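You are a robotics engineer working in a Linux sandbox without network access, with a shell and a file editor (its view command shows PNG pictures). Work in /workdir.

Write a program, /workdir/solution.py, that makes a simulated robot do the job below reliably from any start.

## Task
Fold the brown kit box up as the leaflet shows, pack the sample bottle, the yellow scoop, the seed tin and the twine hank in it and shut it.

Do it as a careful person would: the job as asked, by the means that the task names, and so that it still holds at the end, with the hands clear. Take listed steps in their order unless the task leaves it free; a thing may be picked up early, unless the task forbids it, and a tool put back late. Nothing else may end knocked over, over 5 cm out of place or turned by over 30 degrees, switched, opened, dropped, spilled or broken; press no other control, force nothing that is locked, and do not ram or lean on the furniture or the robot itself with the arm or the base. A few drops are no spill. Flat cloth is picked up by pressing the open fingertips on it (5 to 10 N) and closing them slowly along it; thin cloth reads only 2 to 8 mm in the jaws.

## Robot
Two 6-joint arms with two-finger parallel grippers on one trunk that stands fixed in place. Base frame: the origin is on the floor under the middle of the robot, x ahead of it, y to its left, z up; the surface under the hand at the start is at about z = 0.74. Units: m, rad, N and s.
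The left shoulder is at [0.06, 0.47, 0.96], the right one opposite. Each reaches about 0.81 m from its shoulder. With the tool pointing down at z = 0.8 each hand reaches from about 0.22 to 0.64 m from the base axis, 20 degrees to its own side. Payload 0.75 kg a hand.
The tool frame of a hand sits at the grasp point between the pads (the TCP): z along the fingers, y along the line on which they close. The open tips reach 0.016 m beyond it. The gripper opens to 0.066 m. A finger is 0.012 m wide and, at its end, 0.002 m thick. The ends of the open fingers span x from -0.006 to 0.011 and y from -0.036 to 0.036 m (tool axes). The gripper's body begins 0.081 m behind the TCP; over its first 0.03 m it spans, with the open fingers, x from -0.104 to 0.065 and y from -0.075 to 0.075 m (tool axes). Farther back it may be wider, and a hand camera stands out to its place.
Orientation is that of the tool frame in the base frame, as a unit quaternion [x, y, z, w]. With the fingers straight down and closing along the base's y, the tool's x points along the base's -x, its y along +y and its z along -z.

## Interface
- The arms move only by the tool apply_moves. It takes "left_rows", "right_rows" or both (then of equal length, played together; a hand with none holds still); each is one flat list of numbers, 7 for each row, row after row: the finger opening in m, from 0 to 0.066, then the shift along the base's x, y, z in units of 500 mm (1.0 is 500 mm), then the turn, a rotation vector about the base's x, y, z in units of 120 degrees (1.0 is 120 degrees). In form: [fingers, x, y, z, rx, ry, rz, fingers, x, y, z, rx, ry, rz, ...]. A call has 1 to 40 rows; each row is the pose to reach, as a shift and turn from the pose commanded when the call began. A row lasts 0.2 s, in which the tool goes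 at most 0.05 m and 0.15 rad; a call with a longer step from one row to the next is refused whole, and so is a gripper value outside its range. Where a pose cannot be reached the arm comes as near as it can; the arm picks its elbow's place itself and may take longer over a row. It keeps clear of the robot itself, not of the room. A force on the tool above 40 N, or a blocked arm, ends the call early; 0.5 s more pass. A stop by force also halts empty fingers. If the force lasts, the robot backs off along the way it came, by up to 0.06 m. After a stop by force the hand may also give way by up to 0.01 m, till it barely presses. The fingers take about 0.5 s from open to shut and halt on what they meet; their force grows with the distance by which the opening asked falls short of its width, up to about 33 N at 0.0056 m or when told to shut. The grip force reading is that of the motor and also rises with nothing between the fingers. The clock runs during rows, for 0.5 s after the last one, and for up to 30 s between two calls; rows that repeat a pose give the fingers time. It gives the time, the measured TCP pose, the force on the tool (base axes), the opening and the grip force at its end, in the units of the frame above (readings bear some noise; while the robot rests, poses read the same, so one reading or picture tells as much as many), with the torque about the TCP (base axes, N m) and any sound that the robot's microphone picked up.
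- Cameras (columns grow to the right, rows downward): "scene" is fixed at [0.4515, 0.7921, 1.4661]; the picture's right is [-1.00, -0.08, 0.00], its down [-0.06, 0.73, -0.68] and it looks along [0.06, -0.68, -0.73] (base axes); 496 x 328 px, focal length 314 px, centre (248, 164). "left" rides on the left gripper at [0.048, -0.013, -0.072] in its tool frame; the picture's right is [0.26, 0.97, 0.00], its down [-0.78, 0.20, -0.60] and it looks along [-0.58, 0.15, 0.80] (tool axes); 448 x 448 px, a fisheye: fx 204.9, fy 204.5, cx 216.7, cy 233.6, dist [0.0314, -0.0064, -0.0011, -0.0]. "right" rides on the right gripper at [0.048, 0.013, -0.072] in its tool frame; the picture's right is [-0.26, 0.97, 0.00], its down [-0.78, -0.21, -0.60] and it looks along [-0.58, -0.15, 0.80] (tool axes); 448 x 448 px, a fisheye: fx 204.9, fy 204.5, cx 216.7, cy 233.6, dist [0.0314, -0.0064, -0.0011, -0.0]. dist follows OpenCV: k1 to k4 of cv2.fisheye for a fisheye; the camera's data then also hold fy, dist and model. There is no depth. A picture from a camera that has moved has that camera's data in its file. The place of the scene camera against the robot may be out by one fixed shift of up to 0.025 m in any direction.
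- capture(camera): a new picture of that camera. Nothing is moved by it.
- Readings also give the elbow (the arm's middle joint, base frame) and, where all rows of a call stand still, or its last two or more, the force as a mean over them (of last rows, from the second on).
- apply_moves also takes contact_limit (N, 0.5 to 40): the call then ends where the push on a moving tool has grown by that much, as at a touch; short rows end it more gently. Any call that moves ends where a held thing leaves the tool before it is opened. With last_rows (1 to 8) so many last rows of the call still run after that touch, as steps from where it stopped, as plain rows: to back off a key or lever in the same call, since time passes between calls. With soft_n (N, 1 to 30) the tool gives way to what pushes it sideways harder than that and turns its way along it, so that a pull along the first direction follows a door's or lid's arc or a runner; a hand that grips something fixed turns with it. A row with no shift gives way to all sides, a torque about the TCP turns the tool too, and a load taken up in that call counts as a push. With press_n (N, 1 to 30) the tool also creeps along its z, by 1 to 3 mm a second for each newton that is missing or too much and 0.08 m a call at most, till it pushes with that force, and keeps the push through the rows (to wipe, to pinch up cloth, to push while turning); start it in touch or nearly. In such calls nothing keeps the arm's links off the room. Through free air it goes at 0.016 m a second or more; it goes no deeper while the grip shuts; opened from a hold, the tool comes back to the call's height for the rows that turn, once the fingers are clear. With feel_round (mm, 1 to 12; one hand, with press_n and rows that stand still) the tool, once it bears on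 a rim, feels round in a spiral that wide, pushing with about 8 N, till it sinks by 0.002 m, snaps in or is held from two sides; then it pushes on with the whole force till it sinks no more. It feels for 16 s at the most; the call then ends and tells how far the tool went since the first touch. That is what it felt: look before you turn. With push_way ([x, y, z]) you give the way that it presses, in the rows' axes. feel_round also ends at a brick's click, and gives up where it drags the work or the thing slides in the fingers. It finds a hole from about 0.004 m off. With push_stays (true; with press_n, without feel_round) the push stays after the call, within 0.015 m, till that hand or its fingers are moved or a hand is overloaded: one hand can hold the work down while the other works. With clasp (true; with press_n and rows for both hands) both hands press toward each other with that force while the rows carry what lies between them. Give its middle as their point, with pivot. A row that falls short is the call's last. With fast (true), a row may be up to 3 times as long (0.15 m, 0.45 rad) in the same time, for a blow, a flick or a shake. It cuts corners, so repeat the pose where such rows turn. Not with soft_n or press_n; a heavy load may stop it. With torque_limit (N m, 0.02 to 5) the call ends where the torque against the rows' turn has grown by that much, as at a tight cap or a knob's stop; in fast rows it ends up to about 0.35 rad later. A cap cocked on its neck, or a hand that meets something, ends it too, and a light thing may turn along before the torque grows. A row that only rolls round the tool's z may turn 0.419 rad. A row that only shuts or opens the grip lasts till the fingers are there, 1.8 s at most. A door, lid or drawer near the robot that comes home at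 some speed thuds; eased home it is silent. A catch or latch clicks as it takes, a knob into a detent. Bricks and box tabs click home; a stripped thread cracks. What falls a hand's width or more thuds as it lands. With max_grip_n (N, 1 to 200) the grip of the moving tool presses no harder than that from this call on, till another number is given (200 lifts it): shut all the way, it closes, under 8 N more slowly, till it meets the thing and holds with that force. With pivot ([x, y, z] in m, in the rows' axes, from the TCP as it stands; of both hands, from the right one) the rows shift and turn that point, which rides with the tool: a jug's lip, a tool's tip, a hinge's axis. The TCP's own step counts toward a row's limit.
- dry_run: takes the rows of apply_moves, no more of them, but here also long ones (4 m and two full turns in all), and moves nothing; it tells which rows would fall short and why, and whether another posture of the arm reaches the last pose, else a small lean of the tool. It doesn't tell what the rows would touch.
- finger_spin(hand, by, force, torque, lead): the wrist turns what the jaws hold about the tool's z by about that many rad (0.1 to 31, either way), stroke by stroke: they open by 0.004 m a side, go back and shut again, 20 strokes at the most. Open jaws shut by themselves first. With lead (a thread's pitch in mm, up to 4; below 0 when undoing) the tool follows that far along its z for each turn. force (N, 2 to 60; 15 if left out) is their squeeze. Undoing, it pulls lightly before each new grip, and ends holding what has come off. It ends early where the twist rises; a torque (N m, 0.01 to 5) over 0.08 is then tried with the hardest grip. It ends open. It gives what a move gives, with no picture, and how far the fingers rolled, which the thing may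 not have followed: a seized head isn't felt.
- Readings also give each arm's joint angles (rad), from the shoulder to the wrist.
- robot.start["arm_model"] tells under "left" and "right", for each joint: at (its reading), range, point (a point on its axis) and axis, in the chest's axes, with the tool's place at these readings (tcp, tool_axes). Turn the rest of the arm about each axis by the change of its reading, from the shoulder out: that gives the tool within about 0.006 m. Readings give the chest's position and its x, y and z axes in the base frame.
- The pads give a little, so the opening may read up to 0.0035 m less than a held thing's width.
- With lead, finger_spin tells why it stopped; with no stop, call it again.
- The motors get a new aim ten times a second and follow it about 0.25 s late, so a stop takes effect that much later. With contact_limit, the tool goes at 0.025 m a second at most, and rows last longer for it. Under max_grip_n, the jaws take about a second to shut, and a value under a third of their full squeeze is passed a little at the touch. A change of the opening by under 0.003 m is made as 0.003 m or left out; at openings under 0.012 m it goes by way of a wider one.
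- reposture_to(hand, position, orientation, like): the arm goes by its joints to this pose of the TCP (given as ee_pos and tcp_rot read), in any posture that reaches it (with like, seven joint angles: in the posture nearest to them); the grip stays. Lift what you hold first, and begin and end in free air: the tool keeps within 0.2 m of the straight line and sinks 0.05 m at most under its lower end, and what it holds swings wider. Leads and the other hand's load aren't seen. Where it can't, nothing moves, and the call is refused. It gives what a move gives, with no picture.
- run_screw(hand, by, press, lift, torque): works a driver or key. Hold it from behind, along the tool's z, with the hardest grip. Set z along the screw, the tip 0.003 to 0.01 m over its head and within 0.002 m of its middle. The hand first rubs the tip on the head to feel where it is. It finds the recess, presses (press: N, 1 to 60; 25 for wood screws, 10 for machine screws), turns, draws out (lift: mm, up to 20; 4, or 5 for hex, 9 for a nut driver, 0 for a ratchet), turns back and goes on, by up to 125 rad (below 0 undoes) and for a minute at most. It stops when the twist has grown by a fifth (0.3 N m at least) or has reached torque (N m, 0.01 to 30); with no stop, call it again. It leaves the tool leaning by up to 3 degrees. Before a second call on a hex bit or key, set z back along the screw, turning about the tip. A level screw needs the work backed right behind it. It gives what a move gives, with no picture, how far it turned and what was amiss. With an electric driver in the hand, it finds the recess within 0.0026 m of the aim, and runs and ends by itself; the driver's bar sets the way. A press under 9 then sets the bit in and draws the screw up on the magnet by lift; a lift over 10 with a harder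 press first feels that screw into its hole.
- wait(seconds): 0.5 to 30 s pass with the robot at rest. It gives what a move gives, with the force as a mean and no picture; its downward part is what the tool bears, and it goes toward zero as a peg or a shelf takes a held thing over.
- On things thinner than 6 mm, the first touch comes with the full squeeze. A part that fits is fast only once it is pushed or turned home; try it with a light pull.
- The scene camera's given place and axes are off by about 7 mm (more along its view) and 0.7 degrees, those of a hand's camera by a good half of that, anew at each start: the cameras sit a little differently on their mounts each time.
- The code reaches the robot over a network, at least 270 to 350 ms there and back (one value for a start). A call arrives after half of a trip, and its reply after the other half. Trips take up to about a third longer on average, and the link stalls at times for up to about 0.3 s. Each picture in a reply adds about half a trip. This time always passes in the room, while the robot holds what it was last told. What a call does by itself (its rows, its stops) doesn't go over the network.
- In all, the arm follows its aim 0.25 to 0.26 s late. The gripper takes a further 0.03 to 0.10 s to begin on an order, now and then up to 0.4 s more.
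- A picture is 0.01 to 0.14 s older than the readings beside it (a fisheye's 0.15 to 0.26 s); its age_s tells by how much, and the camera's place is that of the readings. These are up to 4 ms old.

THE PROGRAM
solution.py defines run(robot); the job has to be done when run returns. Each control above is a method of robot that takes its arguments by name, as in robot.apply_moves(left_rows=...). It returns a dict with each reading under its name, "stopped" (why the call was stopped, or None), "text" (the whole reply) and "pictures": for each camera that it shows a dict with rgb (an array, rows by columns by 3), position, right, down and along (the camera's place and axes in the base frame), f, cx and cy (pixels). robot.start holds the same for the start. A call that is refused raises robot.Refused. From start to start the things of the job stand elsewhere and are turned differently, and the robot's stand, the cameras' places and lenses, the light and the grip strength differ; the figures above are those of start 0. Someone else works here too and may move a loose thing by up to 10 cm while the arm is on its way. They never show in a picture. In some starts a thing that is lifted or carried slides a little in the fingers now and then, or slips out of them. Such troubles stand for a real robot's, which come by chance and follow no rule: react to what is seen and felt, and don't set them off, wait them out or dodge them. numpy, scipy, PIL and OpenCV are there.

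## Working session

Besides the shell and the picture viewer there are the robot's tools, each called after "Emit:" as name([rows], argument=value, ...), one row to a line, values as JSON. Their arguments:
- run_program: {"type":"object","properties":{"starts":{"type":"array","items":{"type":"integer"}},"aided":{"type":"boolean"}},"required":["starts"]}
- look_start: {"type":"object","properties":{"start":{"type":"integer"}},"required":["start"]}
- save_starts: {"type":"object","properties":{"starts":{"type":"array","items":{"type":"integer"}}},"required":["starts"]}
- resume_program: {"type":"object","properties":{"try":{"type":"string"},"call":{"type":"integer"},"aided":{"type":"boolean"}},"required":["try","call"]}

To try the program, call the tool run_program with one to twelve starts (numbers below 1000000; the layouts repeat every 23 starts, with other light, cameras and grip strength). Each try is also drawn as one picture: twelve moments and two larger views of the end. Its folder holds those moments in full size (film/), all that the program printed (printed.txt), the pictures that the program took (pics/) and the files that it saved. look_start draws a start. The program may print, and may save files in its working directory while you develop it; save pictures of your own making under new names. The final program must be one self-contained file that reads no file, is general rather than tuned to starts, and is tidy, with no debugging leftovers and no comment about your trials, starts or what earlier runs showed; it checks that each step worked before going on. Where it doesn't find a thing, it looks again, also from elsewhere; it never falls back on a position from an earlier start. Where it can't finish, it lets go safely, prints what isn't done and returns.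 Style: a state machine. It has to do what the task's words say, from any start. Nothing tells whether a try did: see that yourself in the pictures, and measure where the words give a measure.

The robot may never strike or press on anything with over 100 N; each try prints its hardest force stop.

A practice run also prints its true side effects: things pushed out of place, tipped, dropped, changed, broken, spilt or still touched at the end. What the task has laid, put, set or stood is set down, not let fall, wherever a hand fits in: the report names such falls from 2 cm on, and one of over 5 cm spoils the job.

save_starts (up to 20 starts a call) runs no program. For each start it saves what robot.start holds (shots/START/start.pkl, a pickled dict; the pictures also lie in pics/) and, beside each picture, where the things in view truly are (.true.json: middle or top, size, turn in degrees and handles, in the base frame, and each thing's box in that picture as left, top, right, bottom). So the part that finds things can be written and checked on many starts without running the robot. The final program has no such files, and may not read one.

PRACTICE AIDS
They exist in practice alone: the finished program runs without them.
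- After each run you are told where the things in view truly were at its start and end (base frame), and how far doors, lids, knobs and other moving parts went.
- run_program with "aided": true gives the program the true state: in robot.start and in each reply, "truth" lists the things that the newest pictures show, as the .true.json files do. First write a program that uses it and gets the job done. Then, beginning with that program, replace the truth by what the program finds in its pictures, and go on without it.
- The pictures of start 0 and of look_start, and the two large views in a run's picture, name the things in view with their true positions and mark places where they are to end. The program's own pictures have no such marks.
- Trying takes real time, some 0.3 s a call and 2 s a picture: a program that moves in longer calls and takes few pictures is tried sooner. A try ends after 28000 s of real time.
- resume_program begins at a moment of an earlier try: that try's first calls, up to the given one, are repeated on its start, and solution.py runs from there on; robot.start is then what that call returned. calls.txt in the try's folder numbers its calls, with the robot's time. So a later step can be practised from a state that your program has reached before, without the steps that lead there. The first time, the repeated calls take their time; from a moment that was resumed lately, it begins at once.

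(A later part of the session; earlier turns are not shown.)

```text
truly, parts that move: brown kit box front wall turns from 90 (shut) to 0 (open) degrees: -0 at the start, -0 to 90.6 on the way, 89.4 at the end; brown kit box wall top turns from 90 (shut) to 0 (open) degrees: -0 at the start, -0 to 96.8 on the way, 81.4 at the end; brown kit box inner wall turns from 90 (shut) to 0 (open) degrees: -0 at the start, -0.1 to 110 on the way, 97.5 at the end; brown kit box right front ear turns from 90 (shut) to 0 (open) degrees: 0 at the start, -59.4 to 160.7 on the way, 89.6 at the end; brown kit box left front ear turns from 90 (shut) to 0 (open) degrees: -0 at the start, -36.8 to 160.1 on the way, 89.5 at the end; brown kit box left lid wing turns from 90 (shut) to 0 (open) degrees: 0 at the start, 0 to 163.5 on the way, 87.5 at the end; brown kit box right side turns from 90 (shut) to 0 (open) degrees: 0 at the start, 0 to 156.7 on the way, 90.9 at the end; brown kit box left side turns from 90 (shut) to 0 (open) degrees: 0 at the start, 0 to 150.3 on the way, 89.7 at the end

start 83: the program ran to its end; ended at 1058 s after 487 calls; force stops 0; side effects: none; picture: runs/083_start83/film.png
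truly, at the start (base frame, m): brown kit box middle [0.325, 0.322, 0.741], turned -42.0 degrees; sample bottle middle [0.356, -0.016, 0.759], turned -4.0 degrees; brown kit box inside top [0.326, 0.323, 0.743], turned -42.0 degrees; yellow scoop middle [0.463, -0.024, 0.759], turned -4.0 degrees; seed tin middle [0.342, -0.1, 0.759], turned -4.0 degrees; twine hank middle [0.451, -0.108, 0.759], turned -4.0 degrees; brown kit box right front ear middle [0.356, 0.173, 0.741], turned to -0.0 degrees (shut 90.0, open 0.0); brown kit box right side middle [0.417, 0.24, 0.741], turned to 0.0 degrees (shut 90.0, open 0.0); brown kit box front wall middle [0.266, 0.257, 0.741], turned to -0.0 degrees (shut 90.0, open 0.0); brown kit box wall top middle [0.249, 0.238, 0.741], turned to -0.0 degrees (shut 90.0, open 0.0); brown kit box inner wall middle [0.233, 0.22, 0.741], turned to -0.0 degrees (shut 90.0, open 0.0); brown kit box right back ear middle [0.475, 0.305, 0.741], turned to 0.0 degrees (shut 90.0, open 0.0); brown kit box back wall middle [0.384, 0.388, 0.741], turned to -0.0 degrees (shut 90.0, open 0.0); goods board middle [0.399, -0.064, 0.748], turned -4.0 degrees; brown kit box left front ear middle [0.173, 0.338, 0.741], turned to -0.0 degrees (shut 90.0, open 0.0); brown kit box left side middle [0.234, 0.405, 0.741], turned to 0.0 degrees (shut 90.0, open 0.0)
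truly, at the end (base frame, m): brown kit box middle [0.373, 0.166, 0.741], turned -16.0 degrees; brown kit box inside top [0.373, 0.167, 0.743], turned -16.0 degrees; brown kit box left back ear middle [0.317, 0.248, 0.763], turned to 89.3 degrees (shut 90.0, open 0.0); brown kit box back wall middle [0.392, 0.231, 0.763], turned to 87.2 degrees (shut 90.0, open 0.0); brown kit box lid middle [0.375, 0.172, 0.783], turned to 94.6 degrees (shut 90.0, open 0.0); brown kit box left lid wing middle [0.281, 0.198, 0.766], turned to 90.1 degrees (shut 90.0, open 0.0); brown kit box left side middle [0.275, 0.194, 0.763], turned to 89.5 degrees (shut 90.0, open 0.0); brown kit box wall top middle [0.355, 0.105, 0.785], turned to 84.1 degrees (shut 90.0, open 0.0); brown kit box left front ear middle [0.284, 0.126, 0.763], turned to 89.5 degrees (shut 90.0, open 0.0); brown kit box lid flap middle [0.358, 0.113, 0.763], turned to 84.9 degrees (shut 90.0, open 0.0); brown kit box inner wall middle [0.356, 0.108, 0.764], turned to 94.9 degrees (shut 90.0, open 0.0); brown kit box front wall middle [0.354, 0.102, 0.763], turned to 89.3 degrees (shut 90.0, open 0.0); brown kit box right side middle [0.47, 0.137, 0.763], turned to 90.2 degrees (shut 90.0, open 0.0); goods board middle [0.399, -0.064, 0.748], turned -4.0 degrees; red tray middle [0.614, -0.39, 0.752], turned -90.0 degrees; hand sprayer middle [0.604, -0.581, 0.819], turned -90.0 degrees
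truly, parts that move: brown kit box right front ear turns from 90 (shut) to 0 (open) degrees: -0 at the start, -77.1 to 158.9 on the way, 89.7 at the end; brown kit box right side turns from 90 (shut) to 0 (open) degrees: 0 at the start, 0 to 160.6 on the way, 90.2 at the end; brown kit box front wall turns from 90 (shut) to 0 (open) degrees: -0 at the start, -0.1 to 90.6 on the way, 89.3 at the end; brown kit box wall top turns from 90 (shut) to 0 (open) degrees: -0 at the start, -0 to 109.8 on the way, 84.1 at the end; brown kit box inner wall turns from 90 (shut) to 0 (open) degrees: -0 at the start, -0.1 to 108.4 on the way, 94.9 at the end; brown kit box right back ear turns from 90 (shut) to 0 (open) degrees: 0 at the start, -77.1 to 156.6 on the way, 89.4 at the end; brown kit box back wall turns from 90 (shut) to 0 (open) degrees: -0 at the start, -1.2 to 90.6 on the way, 87.2 at the end; brown kit box left front ear turns from 90 (shut) to 0 (open) degrees: -0 at the start, -75.5 to 159.4 on the way, 89.5 at the end

start 84: the program ran to its end; ended at 1115 s after 509 calls; force stops 2, the hardest at 49 N; side effects: none; picture: runs/083_start84/film.png
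truly, at the start (base frame, m): brown kit box middle [0.287, 0.187, 0.741], turned -33.0 degrees; sample bottle middle [0.427, -0.404, 0.759], turned 176.0 degrees; brown kit box inside top [0.288, 0.188, 0.743], turned -33.0 degrees; yellow scoop middle [0.321, -0.396, 0.759], turned 176.0 degrees; seed tin middle [0.442, -0.32, 0.759], turned 176.0 degrees; twine hank middle [0.333, -0.311, 0.759], turned 176.0 degrees; brown kit box right front ear middle [0.342, 0.045, 0.741], turned to -0.0 degrees (shut 90.0, open 0.0); brown kit box inner wall middle [0.213, 0.071, 0.741], turned to -0.0 degrees (shut 90.0, open 0.0); brown kit box wall top middle [0.226, 0.092, 0.741], turned to -0.0 degrees (shut 90.0, open 0.0); brown kit box front wall middle [0.239, 0.113, 0.741], turned to -0.0 degrees (shut 90.0, open 0.0); goods board middle [0.384, -0.355, 0.748], turned 176.0 degrees; brown kit box right side middle [0.391, 0.12, 0.741], turned to 0.0 degrees (shut 90.0, open 0.0); brown kit box right back ear middle [0.438, 0.194, 0.741], turned to 0.0 degrees (shut 90.0, open 0.0); red tray middle [0.564, -0.54, 0.752], turned -90.0 degrees; dosing cup middle [0.554, -0.73, 0.925], turned -90.0 degrees; brown kit box back wall middle [0.335, 0.261, 0.741], turned to -0.0 degrees (shut 90.0, open 0.0)
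truly, at the end (base frame, m): brown kit box middle [0.369, 0.176, 0.741], turned -18.0 degrees; brown kit box inside top [0.37, 0.178, 0.743], turned -18.0 degrees; brown kit box left back ear middle [0.315, 0.261, 0.763], turned to 89.3 degrees (shut 90.0, open 0.0); brown kit box back wall middle [0.39, 0.241, 0.763], turned to 87.2 degrees (shut 90.0, open 0.0); brown kit box lid middle [0.371, 0.183, 0.782], turned to 94.7 degrees (shut 90.0, open 0.0); brown kit box left lid wing middle [0.278, 0.211, 0.766], turned to 87.8 degrees (shut 90.0, open 0.0); brown kit box left side middle [0.272, 0.208, 0.763], turned to 89.5 degrees (shut 90.0, open 0.0); goods board middle [0.384, -0.355, 0.748], turned 176.0 degrees; brown kit box wall top middle [0.349, 0.116, 0.785], turned to 85.5 degrees (shut 90.0, open 0.0); brown kit box left front ear middle [0.278, 0.139, 0.763], turned to 89.5 degrees (shut 90.0, open 0.0); brown kit box lid flap middle [0.352, 0.124, 0.763], turned to 84.8 degrees (shut 90.0, open 0.0); brown kit box inner wall middle [0.35, 0.119, 0.764], turned to 93.5 degrees (shut 90.0, open 0.0); brown kit box front wall middle [0.348, 0.113, 0.763], turned to 89.3 degrees (shut 90.0, open 0.0); brown kit box right side middle [0.466, 0.145, 0.763], turned to 89.8 degrees (shut 90.0, open 0.0); red tray middle [0.564, -0.54, 0.752], turned -90.0 degrees
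truly, parts that move: brown kit box right front ear turns from 90 (shut) to 0 (open) degrees: -0 at the start, -77.9 to 159 on the way, 89.5 at the end; brown kit box inner wall turns from 90 (shut) to 0 (open) degrees: -0 at the start, -0.1 to 108.8 on the way, 93.5 at the end; brown kit box wall top turns from 90 (shut) to 0 (open) degrees: -0 at the start, -0 to 118.3 on the way, 85.5 at the end; brown kit box front wall turns from 90 (shut) to 0 (open) degrees: -0 at the start, -0.7 to 90.8 on the way, 89.3 at the end; brown kit box right side turns from 90 (shut) to 0 (open) degrees: 0 at the start, 0 to 160.9 on the way, 89.8 at the end; brown kit box right back ear turns from 90 (shut) to 0 (open) degrees: 0 at the start, -77.9 to 156.1 on the way, 89.3 at the end; brown kit box back wall turns from 90 (shut) to 0 (open) degrees: -0 at the start, -1 to 90.4 on the way, 87.2 at the end; brown kit box left side turns from 90 (shut) to 0 (open) degrees: 0 at the start, 0 to 155.9 on the way, 89.5 at the end

start 85: the program ran to its end; ended at 1143 s after 519 calls; force stops 2, the hardest at 42 N; side effects: none; picture: runs/083_start85/film.png
truly, at the start (base frame, m): brown kit box middle [0.385, 0.281, 0.741], turned 21.0 degrees; sample bottle middle [0.349, -0.15, 0.759], turned -8.0 degrees; brown kit box inside top [0.384, 0.283, 0.743], turned 21.0 degrees; yellow scoop middle [0.454, -0.164, 0.759], turned -8.0 degrees; seed tin middle [0.329, -0.233, 0.759], turned -8.0 degrees; twine hank middle [0.437, -0.248, 0.759], turned -8.0 degrees; goods board middle [0.389, -0.201, 0.748], turned -8.0 degrees; brown kit box front wall middle [0.416, 0.198, 0.741], turned to -0.0 degrees (shut 90.0, open 0.0); brown kit box wall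 top middle [0.425, 0.175, 0.741], turned to -0.0 degrees (shut 90.0, open 0.0); brown kit box left front ear middle [0.302, 0.153, 0.741], turned to -0.0 degrees (shut 90.0, open 0.0); brown kit box inner wall middle [0.433, 0.152, 0.741], turned to -0.0 degrees (shut 90.0, open 0.0); brown kit box left side middle [0.269, 0.237, 0.741], turned to 0.0 degrees (shut 90.0, open 0.0); brown kit box back wall middle [0.353, 0.364, 0.741], turned to -0.0 degrees (shut 90.0, open 0.0); brown kit box right front ear middle [0.532, 0.24, 0.741], turned to -0.0 degrees (shut 90.0, open 0.0); brown kit box left back ear middle [0.239, 0.319, 0.741], turned to 0.0 degrees (shut 90.0, open 0.0); brown kit box right side middle [0.5, 0.325, 0.741], turned to 0.0 degrees (shut 90.0, open 0.0)
truly, at the end (base frame, m): brown kit box middle [0.374, 0.169, 0.741], turned -15.0 degrees; brown kit box inside top [0.374, 0.171, 0.743], turned -15.0 degrees; brown kit box left back ear middle [0.316, 0.251, 0.763], turned to 89.3 degrees (shut 90.0, open 0.0); brown kit box back wall middle [0.392, 0.234, 0.763], turned to 87.0 degrees (shut 90.0, open 0.0); brown kit box left lid wing middle [0.281, 0.199, 0.768], turned to 87.5 degrees (shut 90.0, open 0.0); brown kit box lid middle [0.376, 0.176, 0.784], turned to 93.3 degrees (shut 90.0, open 0.0); brown kit box left side middle [0.276, 0.196, 0.763], turned to 89.6 degrees (shut 90.0, open 0.0); goods board middle [0.388, -0.201, 0.748], turned -8.0 degrees; brown kit box wall top middle [0.357, 0.108, 0.785], turned to 87.3 degrees (shut 90.0, open 0.0); brown kit box left front ear middle [0.285, 0.128, 0.763], turned to 89.5 degrees (shut 90.0, open 0.0); brown kit box lid flap middle [0.359, 0.116, 0.767], turned to 86.2 degrees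 (shut 90.0, open 0.0); brown kit box inner wall middle [0.358, 0.112, 0.764], turned to 91.7 degrees (shut 90.0, open 0.0); brown kit box front wall middle [0.356, 0.105, 0.763], turned to 89.3 degrees (shut 90.0, open 0.0); brown kit box right side middle [0.472, 0.142, 0.763], turned to 90.2 degrees (shut 90.0, open 0.0); red tray middle [0.614, -0.39, 0.752], turned -90.0 degrees; dosing cup middle [0.604, -0.58, 0.925], turned -90.0 degrees
truly, parts that move: brown kit box front wall turns from 90 (shut) to 0 (open) degrees: -0 at the start, -0.1 to 90.7 on the way, 89.3 at the end; brown kit box wall top turns from 90 (shut) to 0 (open) degrees: -0 at the start, -0 to 124.8 on the way, 87.3 at the end; brown kit box left front ear turns from 90 (shut) to 0 (open) degrees: -0 at the start, -76.3 to 158.6 on the way, 89.5 at the end; brown kit box inner wall turns from 90 (shut) to 0 (open) degrees: -0 at the start, -0.1 to 108.1 on the way, 91.7 at the end; brown kit box left side turns from 90 (shut) to 0 (open) degrees: 0 at the start, 0 to 160.3 on the way, 89.6 at the end; brown kit box back wall turns from 90 (shut) to 0 (open) degrees: -0 at the start, -1.6 to 90.5 on the way, 87 at the end; brown kit box right front ear turns from 90 (shut) to 0 (open) degrees: -0 at the start, -75.5 to 159.2 on the way, 89.5 at the end; brown kit box left back ear turns from 90 (shut) to 0 (open) degrees: 0 at the start, -76.2 to 159 on the way, 89.3 at the end

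start 86: the program ran to its end; ended at 1196 s after 528 calls; force stops 4, the hardest at 50 N; side effects: none; picture: runs/083_start86/film.png
truly, at the start (base frame, m): brown kit box middle [0.467, 0.322, 0.741], turned 29.0 degrees; sample bottle middle [0.611, -0.046, 0.759], turned -109.0 degrees; brown kit box inside top [0.466, 0.323, 0.743], turned 29.0 degrees; yellow scoop middle [0.576, -0.147, 0.759], turned -109.0 degrees; seed tin middle [0.534, -0.011, 0.759], turned -109.0 degrees; twine hank middle [0.498, -0.115, 0.759], turned -109.0 degrees; brown kit box left side middle [0.359, 0.262, 0.741], turned to 0.0 degrees (shut 90.0, open 0.0); brown kit box left front ear middle [0.403, 0.183, 0.741], turned to -0.0 degrees (shut 90.0, open 0.0); brown kit box left back ear middle [0.317, 0.338, 0.741], turned to 0.0 degrees (shut 90.0, open 0.0); brown kit box front wall middle [0.51, 0.245, 0.741], turned to -0.0 degrees (shut 90.0, open 0.0); goods board middle [0.554, -0.076, 0.748], turned -109.0 degrees; brown kit box back wall middle [0.424, 0.399, 0.741], turned to -0.0 degrees (shut 90.0, open 0.0); brown kit box wall top middle [0.522, 0.223, 0.741], turned to -0.0 degrees (shut 90.0, open 0.0); brown kit box left lid wing middle [0.283, 0.418, 0.741], turned to 0.0 degrees (shut 90.0, open 0.0); brown kit box inner wall middle [0.534, 0.202, 0.741], turned to -0.0 degrees (shut 90.0, open 0.0); brown kit box lid middle [0.383, 0.471, 0.741], turned to -0.0 degrees (shut 90.0, open 0.0)
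truly, at the end (base frame, m): brown kit box middle [0.376, 0.168, 0.741], turned -18.0 degrees; brown kit box inside top [0.376, 0.17, 0.743], turned -18.0 degrees; brown kit box left back ear middle [0.322, 0.253, 0.763], turned to 89.3 degrees (shut 90.0, open 0.0); brown kit box back wall middle [0.397, 0.232, 0.763], turned to 87.2 degrees (shut 90.0, open 0.0); brown kit box left lid wing middle [0.286, 0.203, 0.766], turned to 91.7 degrees (shut 90.0, open 0.0); brown kit box lid middle [0.378, 0.175, 0.782], turned to 94.9 degrees (shut 90.0, open 0.0); brown kit box left side middle [0.279, 0.2, 0.763], turned to 89.7 degrees (shut 90.0, open 0.0); brown kit box wall top middle [0.355, 0.108, 0.784], turned to 94.7 degrees (shut 90.0, open 0.0); brown kit box left front ear middle [0.285, 0.132, 0.763], turned to 89.5 degrees (shut 90.0, open 0.0); brown kit box lid flap middle [0.358, 0.116, 0.763], turned to 84.6 degrees (shut 90.0, open 0.0); brown kit box inner wall middle [0.357, 0.111, 0.763], turned to 84.3 degrees (shut 90.0, open 0.0); brown kit box front wall middle [0.354, 0.105, 0.763], turned to 89.3 degrees (shut 90.0, open 0.0); brown kit box right side middle [0.472, 0.136, 0.763], turned to 90.2 degrees (shut 90.0, open 0.0); goods board middle [0.553, -0.076, 0.748], turned -109.0 degrees
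truly, parts that move: brown kit box left side turns from 90 (shut) to 0 (open) degrees: 0 at the start, 0 to 158.3 on the way, 89.7 at the end; brown kit box left front ear turns from 90 (shut) to 0 (open) degrees: -0 at the start, -70.4 to 159.8 on the way, 89.5 at the end; brown kit box left back ear turns from 90 (shut) to 0 (open) degrees: 0 at the start, -70.4 to 154.8 on the way, 89.3 at the end; brown kit box front wall turns from 90 (shut) to 0 (open) degrees: -0 at the start, -0 to 91.3 on the way, 89.3 at the end; brown kit box back wall turns from 90 (shut) to 0 (open) degrees: -0 at the start, -0.7 to 90.2 on the way, 87.2 at the end; brown kit box wall top turns from 90 (shut) to 0 (open) degrees: -0 at the start, -0 to 111.6 on the way, 94.7 at the end; brown kit box left lid wing turns from 90 (shut) to 0 (open) degrees: 0 at the start, 0 to 165.9 on the way, 91.7 at the end; brown kit box inner wall turns from 90 (shut) to 0 (open) degrees: -0 at the start, -0.1 to 108.6 on the way, 84.3 at the end

start 87: the program ran to its end; ended at 1089 s after 498 calls; force stops 1, the hardest at 45 N; side effects: none; picture: runs/083_start87/film.png
truly, at the start (base frame, m): brown kit box middle [0.497, 0.222, 0.741], turned -29.0 degrees; sample bottle middle [0.531, -0.333, 0.759], turned 114.0 degrees; brown kit box inside top [0.498, 0.223, 0.743], turned -29.0 degrees; yellow scoop middle [0.488, -0.236, 0.759], turned 114.0 degrees; seed tin middle [0.612, -0.306, 0.759], turned 114.0 degrees; twine hank middle [0.567, -0.206, 0.759], turned 114.0 degrees; brown kit box inner wall middle [0.43, 0.102, 0.741], turned to -0.0 degrees (shut 90.0, open 0.0); brown kit box left front ear middle [0.346, 0.203, 0.741], turned to -0.0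 degrees (shut 90.0, open 0.0); brown kit box wall top middle [0.442, 0.123, 0.741], turned to -0.0 degrees (shut 90.0, open 0.0); brown kit box front wall middle [0.454, 0.145, 0.741], turned to -0.0 degrees (shut 90.0, open 0.0); brown kit box left side middle [0.39, 0.282, 0.741], turned to 0.0 degrees (shut 90.0, open 0.0); brown kit box right front ear middle [0.56, 0.083, 0.741], turned to -0.0 degrees (shut 90.0, open 0.0); brown kit box left back ear middle [0.433, 0.358, 0.741], turned to 0.0 degrees (shut 90.0, open 0.0); brown kit box right side middle [0.605, 0.161, 0.741], turned to 0.0 degrees (shut 90.0, open 0.0); brown kit box back wall middle [0.541, 0.299, 0.741], turned to -0.0 degrees (shut 90.0, open 0.0); goods board middle [0.553, -0.272, 0.748], turned 114.0 degrees
truly, at the end (base frame, m): brown kit box middle [0.377, 0.173, 0.741], turned -14.0 degrees; brown kit box inside top [0.378, 0.174, 0.743], turned -14.0 degrees; brown kit box left back ear middle [0.318, 0.253, 0.763], turned to 89.3 degrees (shut 90.0, open 0.0); brown kit box back wall middle [0.394, 0.238, 0.763], turned to 87.1 degrees (shut 90.0, open 0.0); brown kit box lid middle [0.379, 0.18, 0.783], turned to 93.8 degrees (shut 90.0, open 0.0); brown kit box left lid wing middle [0.284, 0.201, 0.767], turned to 88.1 degrees (shut 90.0, open 0.0); brown kit box left side middle [0.279, 0.198, 0.763], turned to 89.5 degrees (shut 90.0, open 0.0); brown kit box wall top middle [0.362, 0.111, 0.785], turned to 83.8 degrees (shut 90.0, open 0.0); brown kit box left front ear middle [0.29, 0.129, 0.763], turned to 89.5 degrees (shut 90.0, open 0.0); brown kit box lid flap middle [0.364, 0.119, 0.765], turned to 85.7 degrees (shut 90.0, open 0.0); brown kit box inner wall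 middle [0.363, 0.115, 0.764], turned to 95.2 degrees (shut 90.0, open 0.0); brown kit box front wall middle [0.361, 0.108, 0.763], turned to 89.3 degrees (shut 90.0, open 0.0); brown kit box right side middle [0.475, 0.148, 0.763], turned to 90.6 degrees (shut 90.0, open 0.0); goods board middle [0.553, -0.272, 0.748], turned 114.0 degrees
truly, parts that move: brown kit box inner wall turns from 90 (shut) to 0 (open) degrees: -0 at the start, -0.1 to 108.9 on the way, 95.2 at the end; brown kit box left front ear turns from 90 (shut) to 0 (open) degrees: -0 at the start, -77 to 160.1 on the way, 89.5 at the end; brown kit box wall top turns from 90 (shut) to 0 (open) degrees: -0 at the start, -0 to 118.3 on the way, 83.8 at the end; brown kit box front wall turns from 90 (shut) to 0 (open) degrees: -0 at the start, -0 to 90.6 on the way, 89.3 at the end; brown kit box left side turns from 90 (shut) to 0 (open) degrees: 0 at the start, 0 to 160.4 on the way, 89.5 at the end; brown kit box right front ear turns from 90 (shut) to 0 (open) degrees: -0 at the start, -77.3 to 159.2 on the way, 89.6 at the end; brown kit box left back ear turns from 90 (shut) to 0 (open) degrees: 0 at the start, -77 to 159.5 on the way, 89.3 at the end; brown kit box right side turns from 90 (shut) to 0 (open) degrees: 0 at the start, 0 to 160.5 on the way, 90.6 at the end

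start 88: the program ran to its end; ended at 1215 s after 557 calls; force stops 4, the hardest at 55 N; side effects: none; picture: runs/083_start88/film.png
truly, at the start (base frame, m): brown kit box middle [0.451, 0.169, 0.741], turned -36.0 degrees; sample bottle middle [0.491, -0.206, 0.759], turned 27.0 degrees; brown kit box inside top [0.452, 0.171, 0.743], turned -36.0 degrees; yellow scoop middle [0.586, -0.159, 0.759], turned 27.0 degrees; seed tin middle [0.521, -0.286, 0.759], turned 27.0 degrees; twine hank middle [0.62, -0.237, 0.759], turned 27.0 degrees; brown kit box wall top middle [0.384, 0.078, 0.741], turned to -0.0 degrees (shut 90.0, open 0.0); brown kit box inner wall middle [0.369, 0.058, 0.741], turned to -0.0 degrees (shut 90.0, open 0.0); brown kit box front wall middle [0.399, 0.098, 0.741], turned to -0.0 degrees (shut 90.0, open 0.0); brown kit box left front ear middle [0.298, 0.169, 0.741], turned to -0.0 degrees (shut 90.0, open 0.0); brown kit box left side middle [0.351, 0.242, 0.741], turned to 0.0 degrees (shut 90.0, open 0.0); goods board middle [0.552, -0.226, 0.748], turned 27.0 degrees; brown kit box right front ear middle [0.497, 0.024, 0.741], turned to -0.0 degrees (shut 90.0, open 0.0); brown kit box back wall middle [0.503, 0.241, 0.741], turned to -0.0 degrees (shut 90.0, open 0.0); brown kit box right side middle [0.55, 0.097, 0.741], turned to 0.0 degrees (shut 90.0, open 0.0); brown kit box left back ear middle [0.403, 0.313, 0.741], turned to 0.0 degrees (shut 90.0, open 0.0)
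truly, at the end (base frame, m): brown kit box middle [0.367, 0.168, 0.741], turned -15.0 degrees; brown kit box inside top [0.367, 0.17, 0.743], turned -15.0 degrees; brown kit box left back ear middle [0.309, 0.25, 0.763], turned to 89.3 degrees (shut 90.0, open 0.0); brown kit box back wall middle [0.385, 0.234, 0.763], turned to 87.0 degrees (shut 90.0, open 0.0); brown kit box lid middle [0.369, 0.175, 0.785], turned to 92.6 degrees (shut 90.0, open 0.0); brown kit box left lid wing middle [0.274, 0.198, 0.769], turned to 89.3 degrees (shut 90.0, open 0.0); brown kit box left side middle [0.269, 0.195, 0.763], turned to 89.2 degrees (shut 90.0, open 0.0); brown kit box wall top middle [0.35, 0.107, 0.785], turned to 81.6 degrees (shut 90.0, open 0.0); brown kit box left front ear middle [0.278, 0.127, 0.763], turned to 89.5 degrees (shut 90.0, open 0.0); brown kit box lid flap middle [0.352, 0.115, 0.768], turned to 86.8 degrees (shut 90.0, open 0.0); brown kit box inner wall middle [0.351, 0.111, 0.764], turned to 97.3 degrees (shut 90.0, open 0.0); brown kit box right lid wing middle [0.462, 0.147, 0.769], turned to 88.1 degrees (shut 90.0, open 0.0); brown kit box front wall middle [0.349, 0.104, 0.763], turned to 89.4 degrees (shut 90.0, open 0.0); brown kit box right side middle [0.465, 0.142, 0.763], turned to 89.6 degrees (shut 90.0, open 0.0); goods board middle [0.552, -0.226, 0.748], turned 27.0 degrees
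truly, parts that move: brown kit box wall top turns from 90 (shut) to 0 (open) degrees: -0 at the start, -0 to 107.8 on the way, 81.6 at the end; brown kit box inner wall turns from 90 (shut) to 0 (open) degrees: -0 at the start, -0.1 to 110.1 on the way, 97.3 at the end; brown kit box front wall turns from 90 (shut) to 0 (open) degrees: -0 at the start, -0 to 90.6 on the way, 89.4 at the end; brown kit box left front ear turns from 90 (shut) to 0 (open) degrees: -0 at the start, -50 to 161.4 on the way, 89.5 at the end; brown kit box left side turns from 90 (shut) to 0 (open) degrees: 0 at the start, 0 to 155.8 on the way, 89.2 at the end; brown kit box right front ear turns from 90 (shut) to 0 (open) degrees: -0 at the start, -75.5 to 159.2 on the way, 89.9 at the end; brown kit box back wall turns from 90 (shut) to 0 (open) degrees: -0 at the start, -1.6 to 90.6 on the way, 87 at the end; brown kit box right side turns from 90 (shut) to 0 (open) degrees: 0 at the start, 0 to 160 on the way, 89.6 at the end

start 89: the program ran to its end; ended at 1099 s after 500 calls; force stops 1, the hardest at 53 N; side effects: none; picture: runs/083_start89/film.png
truly, at the start (base frame, m): brown kit box middle [0.452, 0.302, 0.741], turned -180.0 degrees; sample bottle middle [0.447, -0.121, 0.759], turned -54.0 degrees; brown kit box inside top [0.452, 0.301, 0.743], turned -180.0 degrees; yellow scoop middle [0.51, -0.207, 0.759], turned -54.0 degrees; seed tin middle [0.373, -0.164, 0.759], turned -54.0 degrees; twine hank middle [0.438, -0.253, 0.759], turned -54.0 degrees; brown kit box right back ear middle [0.329, 0.215, 0.741], turned to 0.0 degrees (shut 90.0, open 0.0); brown kit box right lid wing middle [0.339, 0.128, 0.741], turned to 0.0 degrees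 (shut 90.0, open 0.0); brown kit box back wall middle [0.452, 0.214, 0.741], turned to -0.0 degrees (shut 90.0, open 0.0); brown kit box lid middle [0.452, 0.131, 0.741], turned to -0.0 degrees (shut 90.0, open 0.0); brown kit box right side middle [0.329, 0.302, 0.741], turned to 0.0 degrees (shut 90.0, open 0.0); brown kit box lid flap middle [0.452, 0.053, 0.741], turned to 0.0 degrees (shut 90.0, open 0.0); goods board middle [0.438, -0.185, 0.748], turned -54.0 degrees; brown kit box left lid wing middle [0.565, 0.129, 0.741], turned to 0.0 degrees (shut 90.0, open 0.0); brown kit box left back ear middle [0.575, 0.215, 0.741], turned to 0.0 degrees (shut 90.0, open 0.0); brown kit box right front ear middle [0.329, 0.392, 0.741], turned to -0.0 degrees (shut 90.0, open 0.0)
truly, at the end (base frame, m): brown kit box middle [0.371, 0.174, 0.741], turned -18.0 degrees; brown kit box inside top [0.372, 0.176, 0.743], turned -18.0 degrees; brown kit box left back ear middle [0.317, 0.258, 0.763], turned to 89.3 degrees (shut 90.0, open 0.0); brown kit box back wall middle [0.392, 0.239, 0.763], turned to 87.1 degrees (shut 90.0, open 0.0); brown kit box lid middle [0.374, 0.181, 0.784], turned to 93.7 degrees (shut 90.0, open 0.0); brown kit box left lid wing middle [0.28, 0.208, 0.768], turned to 87.5 degrees (shut 90.0, open 0.0); brown kit box left side middle [0.275, 0.205, 0.763], turned to 89.8 degrees (shut 90.0, open 0.0); brown kit box wall top middle [0.352, 0.114, 0.785], turned to 82.8 degrees (shut 90.0, open 0.0); brown kit box left front ear middle [0.281, 0.136, 0.763], turned to 89.5 degrees (shut 90.0, open 0.0); brown kit box lid flap middle [0.355, 0.122, 0.765], turned to 85.8 degrees (shut 90.0, open 0.0); goods board middle [0.437, -0.186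, 0.748], turned -54.0 degrees; brown kit box inner wall middle [0.353, 0.117, 0.764], turned to 96.2 degrees (shut 90.0, open 0.0); brown kit box front wall middle [0.351, 0.111, 0.763], turned to 89.3 degrees (shut 90.0, open 0.0); brown kit box right side middle [0.468, 0.144, 0.763], turned to 90.4 degrees (shut 90.0, open 0.0)
truly, parts that move: brown kit box right back ear turns from 90 (shut) to 0 (open) degrees: 0 at the start, -78.9 to 157.8 on the way, 97.7 at the end; brown kit box right lid wing turns from 90 (shut) to 0 (open) degrees: 0 at the start, 0 to 163.5 on the way, 87.9 at the end; brown kit box back wall turns from 90 (shut) to 0 (open) degrees: -0 at the start, -1.1 to 90.6 on the way, 87.1 at the end; brown kit box lid turns from 90 (shut) to 0 (open) degrees: -0 at the start, -0.8 to 93.7 on the way, 93.7 at the end; brown kit box right side turns from 90 (shut) to 0 (open) degrees: 0 at the start, 0 to 161.3 on the way, 90.4 at the end; brown kit box lid flap turns from 90 (shut) to 0 (open) degrees: 0 at the start, 0 to 115 on the way, 85.8 at the end; brown kit box left lid wing turns from 90 (shut) to 0 (open) degrees: 0 at the start, 0 to 162.7 on the way, 87.5 at the end; brown kit box left back ear turns from 90 (shut) to 0 (open) degrees: 0 at the start, -75.9 to 159.1 on the way, 89.3 at the end
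```

```bash
cd /workdir; for d in runs/083_*; do echo "== $d"; grep "TROUBLE\|RECOVER\|ABORT" $d/out.txt; grep ^end $d/out.txt | cut -c1-400; done
```

```text
== runs/083_start80
end t1117 F=89 T=82 I=97 B=89 L=94 rs=89 rfe=90 rbe=90 rw=89 ls=89 lfe=90 lbe=89 lw=88 flap=86 ttle:35,-16,12,0 coop:34,35,12,2  tin:-49,-15,12,-1 hank:-51,41,12,-1
== runs/083_start81
end t1162 F=89 T=89 I=90 B=86 L=95 flap=85 rs=91 rfe=90 rbe=86 rw=89 ls=90 lfe=90 lbe=89 lw=87 ttle:40,-13,12,1 coop:33,38,12,3  tin:-48,-13,12,0 hank:-49,43,12,0
== runs/083_start82
press_flat right side psi111 r394 c39 t81+7 TROUBLE stopped in row 6 (left hand): the force on the tool 
RECOVER stopped in row 6 (left hand): the force on the too
put yellow scoop l(0,0,0) c447 t968+2 TROUBLE the box does not show where it should
RECOVER the box does not show where it should
end t1133 F=89 T=81 I=98 B=86 L=94 flap=85 rs=91 rfe=90 rbe=90 ls=90 lfe=90 lbe=89 lw=88 rw=89 ttle:40,35,12,-1 coop:35,-15,12,0  tin:-45,35,12,-3 hank:-51,-19,12,0
== runs/083_start83
RECOVER the seed tin is not in the jaws
end t1058 F=89 T=84 I=95 B=87 L=95 rs=90 rfe=90 rbe=89 rw=88 ls=90 lfe=90 lbe=89 lw=90 flap=85 ttle:38,38,12,-2 coop:33,-17,12,-1  tin:-50,-13,12,-2 hank:-49,41,12,-1
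== runs/083_start84
end t1115 F=89 T=86 I=94 B=87 L=95 flap=85 rs=90 rfe=90 rbe=89 rw=88 ls=90 lbe=89 lw=88 lfe=90 ttle:34,36,12,-1 coop:38,-16,12,1  tin:-49,35,12,0 hank:-50,-17,12,-2
== runs/083_start85
curl inner c142 t295+21 T=18(+9) I=46(-11) TROUBLE stopped in row 2 (left hand): the force on the tool 
RECOVER stopped in row 2 (left hand): the force on the too
curl inner c157 t324+22 TROUBLE stopped in row 2 (left hand): the force on the tool 
RECOVER stopped in row 2 (left hand): the force on the too
RECOVER the twine hank is not in the jaws
end t1143 F=89 T=87 I=92 B=86 rs=90 rfe=90 rbe=89 ls=90 lfe=90 lbe=89 L=93 lw=88 rw=90 flap=86 ttle:41,-16,12,-1 coop:36,35,12,0  tin:-50,-12,12,-1 hank:-48,42,12,-1
== runs/083_start86
land  c468 t1061+12 B=35(+54) L=67 flap=55 TROUBLE the fingertip missed the flap
RECOVER the fingertip missed the flap
end t1196 F=89 T=95 I=84 B=87 L=95 rs=90 ls=90 lfe=90 lbe=89 lw=92 rfe=90 rbe=89 rw=88 flap=85 ttle:37,-8,12,1 coop:36,35,12,-1  tin:-50,-13,12,-2 hank:-51,37,12,-1
== runs/083_start87
turn_ear left front ear c130 t260+9 TROUBLE the ear is not in the jaws
RECOVER the ear is not in the jaws
end t1089 F=89 T=84 I=95 B=90 L=94 rs=91 rfe=90 ls=90 lfe=90 lbe=89 lw=88 rbe=90 rw=88 flap=86 ttle:41,33,12,1 coop:37,-16,12,-1  tin:-51,-13,12,-1 hank:-52,42,12,3
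== runs/083_start88
end t1215 F=89 T=82 I=97 B=87 L=93 rs=90 rfe=90 ls=89 lfe=90 lbe=89 lw=89 rbe=90 rw=89 flap=87 ttle:38,34,12,-1 coop:37,-19,12,1  tin:-51,35,12,-1 hank:-52,-19,12,-2
== runs/083_start89
end t1098 F=89 T=83 B=87 L=94 flap=86 rs=90 rfe=90 rbe=98 rw=88 ls=90 lbe=89 lw=88 I=96 lfe=90 ttle:42,-18,12,4 coop:18,33,12,40  tin:-50,35,12,-1 hank:-53,-19,12,0
```

```bash
cd /workdir; cat final.sh; cat src/g_job.py
```

```text
cat src/[a-g]_*.py > solution.py


# ------------------------------------------------------------------------------------------------ the job
class Job:
    """A state machine. Each state looks whether its step is done; if so it names the next state, else it works at the
    step once more and names itself. After trouble the hands are freed, the box is found again and the state goes on."""
    PATIENCE = 22

    def __init__(self, robot):
        self.cell = Cell(robot)
        self.box, self.packer = self.cell.box, Packer(self.cell)
        self.visits, self.tries = Counter(), Counter()
        self.clicks_before_roll = 0

    def lacking(self, names, limits):
        """Those of these creases that are not bent far enough; less is asked of one that has been worked more often."""
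        return [name for name in names if self.box[name] < limits[min(self.tries[name], len(limits) - 1)]]

    def turn_ears(self, ears):
        """Works on the first ear that is not in yet, and tells whether there was one."""
        out = self.lacking(ears, (79, 79, 79, 70))
        if out:
            self.cell.hold_down(BY_FLAP)
            self.tries[out[0]] += 1
            turn_ear(self.cell, out[0])
        return bool(out)

    def find_things(self):
        """find the blank and the goods board"""
        cell = self.cell
        cell.right.reposture(Aim(np.array([330, -310.0, 970]), DOWNWARD))
        cell.left.reposture(Aim(np.array([400, 260.0, 950]), about_z(-0.4) @ DOWNWARD))
        cell.look(cell.left, search=ANYWHERE)
        cell.board = find_board(cell)
        return self.raise_sides

    def raise_sides(self):
        """fold both sides up"""
        low = self.lacking(SIDES, (180, 86, 85, 82, 78))
        if not low:
            return self.turn_front_ears
        name = arrange(self.cell, [name for name in low if self.box[name] > 8] or low)
        if self.box[name] < FOLDS[name].keep:
            Pinch(self.cell, name).fold_up()
        else:
            self.tries[name] += 1
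            Pinch(self.cell, name).press_flat(156 + 3 * self.tries[name], 25 + 3 * self.tries[name])
        return self.raise_sides

    def turn_front_ears(self):
        """fold the front ears in"""
        return self.turn_front_ears if self.turn_ears(FRONT_EARS) else self.raise_front

    def raise_front(self):
        """fold the front wall up"""
        if self.box['front'] >= FOLDS['front'].keep:
            return self.roll_over
        self.cell.hold_down(BY_FLAP)
        curled = bend(self.box, 'inner')
        if self.box['front'] > 10 or self.tries['curl'] and curled > 62 - 8 * self.tries['curl']:
            Pinch(self.cell, 'front').fold_up()
        elif curled < FOLDS['inner'].keep:
            Pinch(self.cell, 'inner').fold_up()
        else:
            Pinch(self.cell, 'inner').curl()
            self.tries['curl'] += 1
        return self.raise_front

    def roll_over(self):
        """roll the inner wall over the ears till its tabs click"""
        cell, box = self.cell, self.box
        if box['front'] > 76:
            if cell.clicks > self.clicks_before_roll or self.tries['ridge'] > 2:
                box.lock(LOCKED)
                return self.turn_back_ears
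            self.tries['ridge'] += 1
            press_ridge(cell)
        elif box['front'] < FOLDS['front'].keep - 4:
            return self.raise_front
        else:
            cell.hold_down(BY_FLAP)
            self.clicks_before_roll = cell.clicks
            RollOver(cell).roll()
        return self.roll_over

    def turn_back_ears(self):
        """fold the back ears in"""
        return self.turn_back_ears if self.turn_ears(BACK_EARS) else self.raise_wings

    def raise_wings(self):
        """fold the lid's wings up"""
        self.cell.let_go()
        low = self.lacking(WINGS, (85, 85, 84, 83, 82, 80, 78))
        if not low:
            return self.raise_flap
        name = arrange(self.cell, [name for name in low if self.box[name] > 8] or low)
        self.tries[name] += 1
        Pinch(self.cell, name).fold_up()
        return self.raise_wings

    def raise_flap(self):
        """fold the lid's flap up"""
        if self.box['flap'] >= FOLDS['flap'].keep:
            return self.raise_back
        self.cell.hold_down(BY_RIDGE)
        Pinch(self.cell, 'flap').fold_up()
        return self.raise_flap

    def raise_back(self):
        """fold the back wall up"""
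        if self.box['back'] >= 24:
            self.cell.let_go()
            return self.pack
        self.cell.hold_down(BY_RIDGE)
        raise_back(self.cell)
        return self.raise_back

    def pack(self):
        """pack the goods"""
        packer = self.packer
        packer.search()
        if packer.places:
            packer.move_one()
            return self.pack
        self.tries['count'] += 1
        return self.shut_lid if self.tries['count'] > 2 or packer.all_in() else self.pack

    def shut_lid(self):
        """shut the lid"""
        if slope(self.box) < 7:
            return None
        if slope(self.box) > 45:
            self.cell.hold_down(BY_RIDGE)
        Shutting(self.cell).shut()
        return self.shut_lid

    def recover(self, trouble):
        """Frees the hands, and tells whether the box is found again."""
        cell = self.cell
        for _ in range(3):
            try:
                cell.rise(cell.left)
                if isinstance(trouble, Lost) or not cell.pin:
                    cell.park(cell.right)
                cell.survey()
                return True
            except Trouble as again:
                trouble = again
        return False

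    def run(self):
        state, hopeful = self.find_things, True
        while state and hopeful:
            self.visits[state.__name__] += 1
            try:
                state = state()
            except Trouble as trouble:
                hopeful = self.recover(trouble)
            hopeful &= max(self.visits.values()) < self.PATIENCE
        if state:
            print(f'Not done: could not {state.__doc__}, nor what follows it.')
        for arm in (self.cell.left, self.cell.right):
            try:
                self.cell.park(arm)
            except Trouble:
                print(f'The {arm.name} hand could not be parked.')


def run(robot):
    Job(robot).run()
```

```bash
cd /workdir; grep -n "scoop\|coop" runs/083_start89/out.txt | cut -c1-300; tail -25 runs/083_start89/out.txt | cut -c1-260; ls runs/083_start89 runs/083_start89/film; ls runs/083_start89/pics | tail -30
```

```text
29:put seed tin l(0,0,0) c346 t781+14 B=36 ttle:160,-301,19,-37 coop:245,-365,19,-37  tin:-50,27,12,1 hank:191,-431,19,-37
31:put twine hank l(0,180,0) c377 t845+14 ttle:155,-303,19,-38 coop:239,-368,19,-38  tin:-49,31,12,0 hank:-52,-21,12,0
32:put yellow scoop r(0,180,0) c396 t884+13 
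33:put yellow scoop l(0,0,0) c412 t918+15 ttle:154,-302,19,-38 coop:35,49,20,63  tin:-49,32,12,0 hank:-52,-20,12,0
35:put sample bottle l(0,0,0) c443 t984+13 ttle:40,-19,12,1 coop:29,55,22,69  tin:-50,32,12,1 hank:-52,-21,12,1
41:end t1098 F=89 T=83 B=87 L=94 flap=86 rs=90 rfe=90 rbe=98 rw=88 ls=90 lbe=89 lw=88 I=96 lfe=90 ttle:42,-18,12,4 coop:18,33,12,40  tin:-50,35,12,-1 hank:-53,-19,12,0
  ! heard: click, click
roll  c193 t408+25 F=89 T=82 rfe=90 I=97 lfe=90 
turn_ear right back ear c206 t434+24 rbe=85 
turn_ear left back ear c213 t457+23 lbe=85 
carry  c223 t488+14 
fold_up right wing psi86 r497 c228 t503+48 rw=87 
carry  c252 t551+12 
fold_up left wing psi89 r471 c257 t563+48 lw=87 
carry  c281 t611+14 
fold_up flap psi80 r417 c292 t637+43 flap=46 
raise_back  c314 t680+20 
put seed tin r(0,180,0) c332 t748+14 
put seed tin l(0,0,0) c346 t781+14 B=36 ttle:160,-301,19,-37 coop:245,-365,19,-37  tin:-50,27,12,1 hank:191,-431,19,-37
put twine hank r(0,180,0) c363 t814+14 
put twine hank l(0,180,0) c377 t845+14 ttle:155,-303,19,-38 coop:239,-368,19,-38  tin:-49,31,12,0 hank:-52,-21,12,0
put yellow scoop r(0,180,0) c396 t884+13 
put yellow scoop l(0,0,0) c412 t918+15 ttle:154,-302,19,-38 coop:35,49,20,63  tin:-49,32,12,0 hank:-52,-20,12,0
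put sample bottle r(0,180,0) c429 t954+13 
put sample bottle l(0,0,0) c443 t984+13 ttle:40,-19,12,1 coop:29,55,22,69  tin:-50,32,12,1 hank:-52,-21,12,1
push_over  c462 t1016+19 L=63 rbe=98(-13) 
land  c469 t1035+4 B=35(+55) L=63 flap=49 
back_up  c471 t1039+10 B=90 L=63 flap=49(-4) lbe=90(-5) 
tuck  c476 t1050+21 B=90 L=78 flap=112 
press  c489 t1070+15 B=87 L=94 flap=86 
end t1098 F=89 T=83 B=87 L=94 flap=86 rs=90 rfe=90 rbe=98 rw=88 ls=90 lbe=89 lw=88 I=96 lfe=90 ttle:42,-18,12,4 coop:18,33,12,40  tin:-50,35,12,-1 hank:-53,-19,12,0
runs/083_start89:
calls.txt
det.txt
film
film.png
log.pkl
out.txt
pics
printed.txt
solution.py

runs/083_start89/film:
00_0s.png
01_39s.png
02_78s.png
03_121s.png
04_173s.png
05_245s.png
06_392s.png
07_544s.png
08_709s.png
09_831s.png
10_973s.png
11_1099s.png
511_left.json
511_left.png
516_right.json
516_right.png
519_left.json
519_left.png
525_right.json
525_right.png
527_right.json
527_right.png
530_left.json
530_left.png
532_right.json
532_right.png
534_right.json
534_right.png
536_right.json
536_right.png
538_right.json
538_right.png
540_right.json
540_right.png
542_right.json
542_right.png
545_right.json
545_right.png
552_right.json
552_right.png
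553_left.json
553_left.png
```

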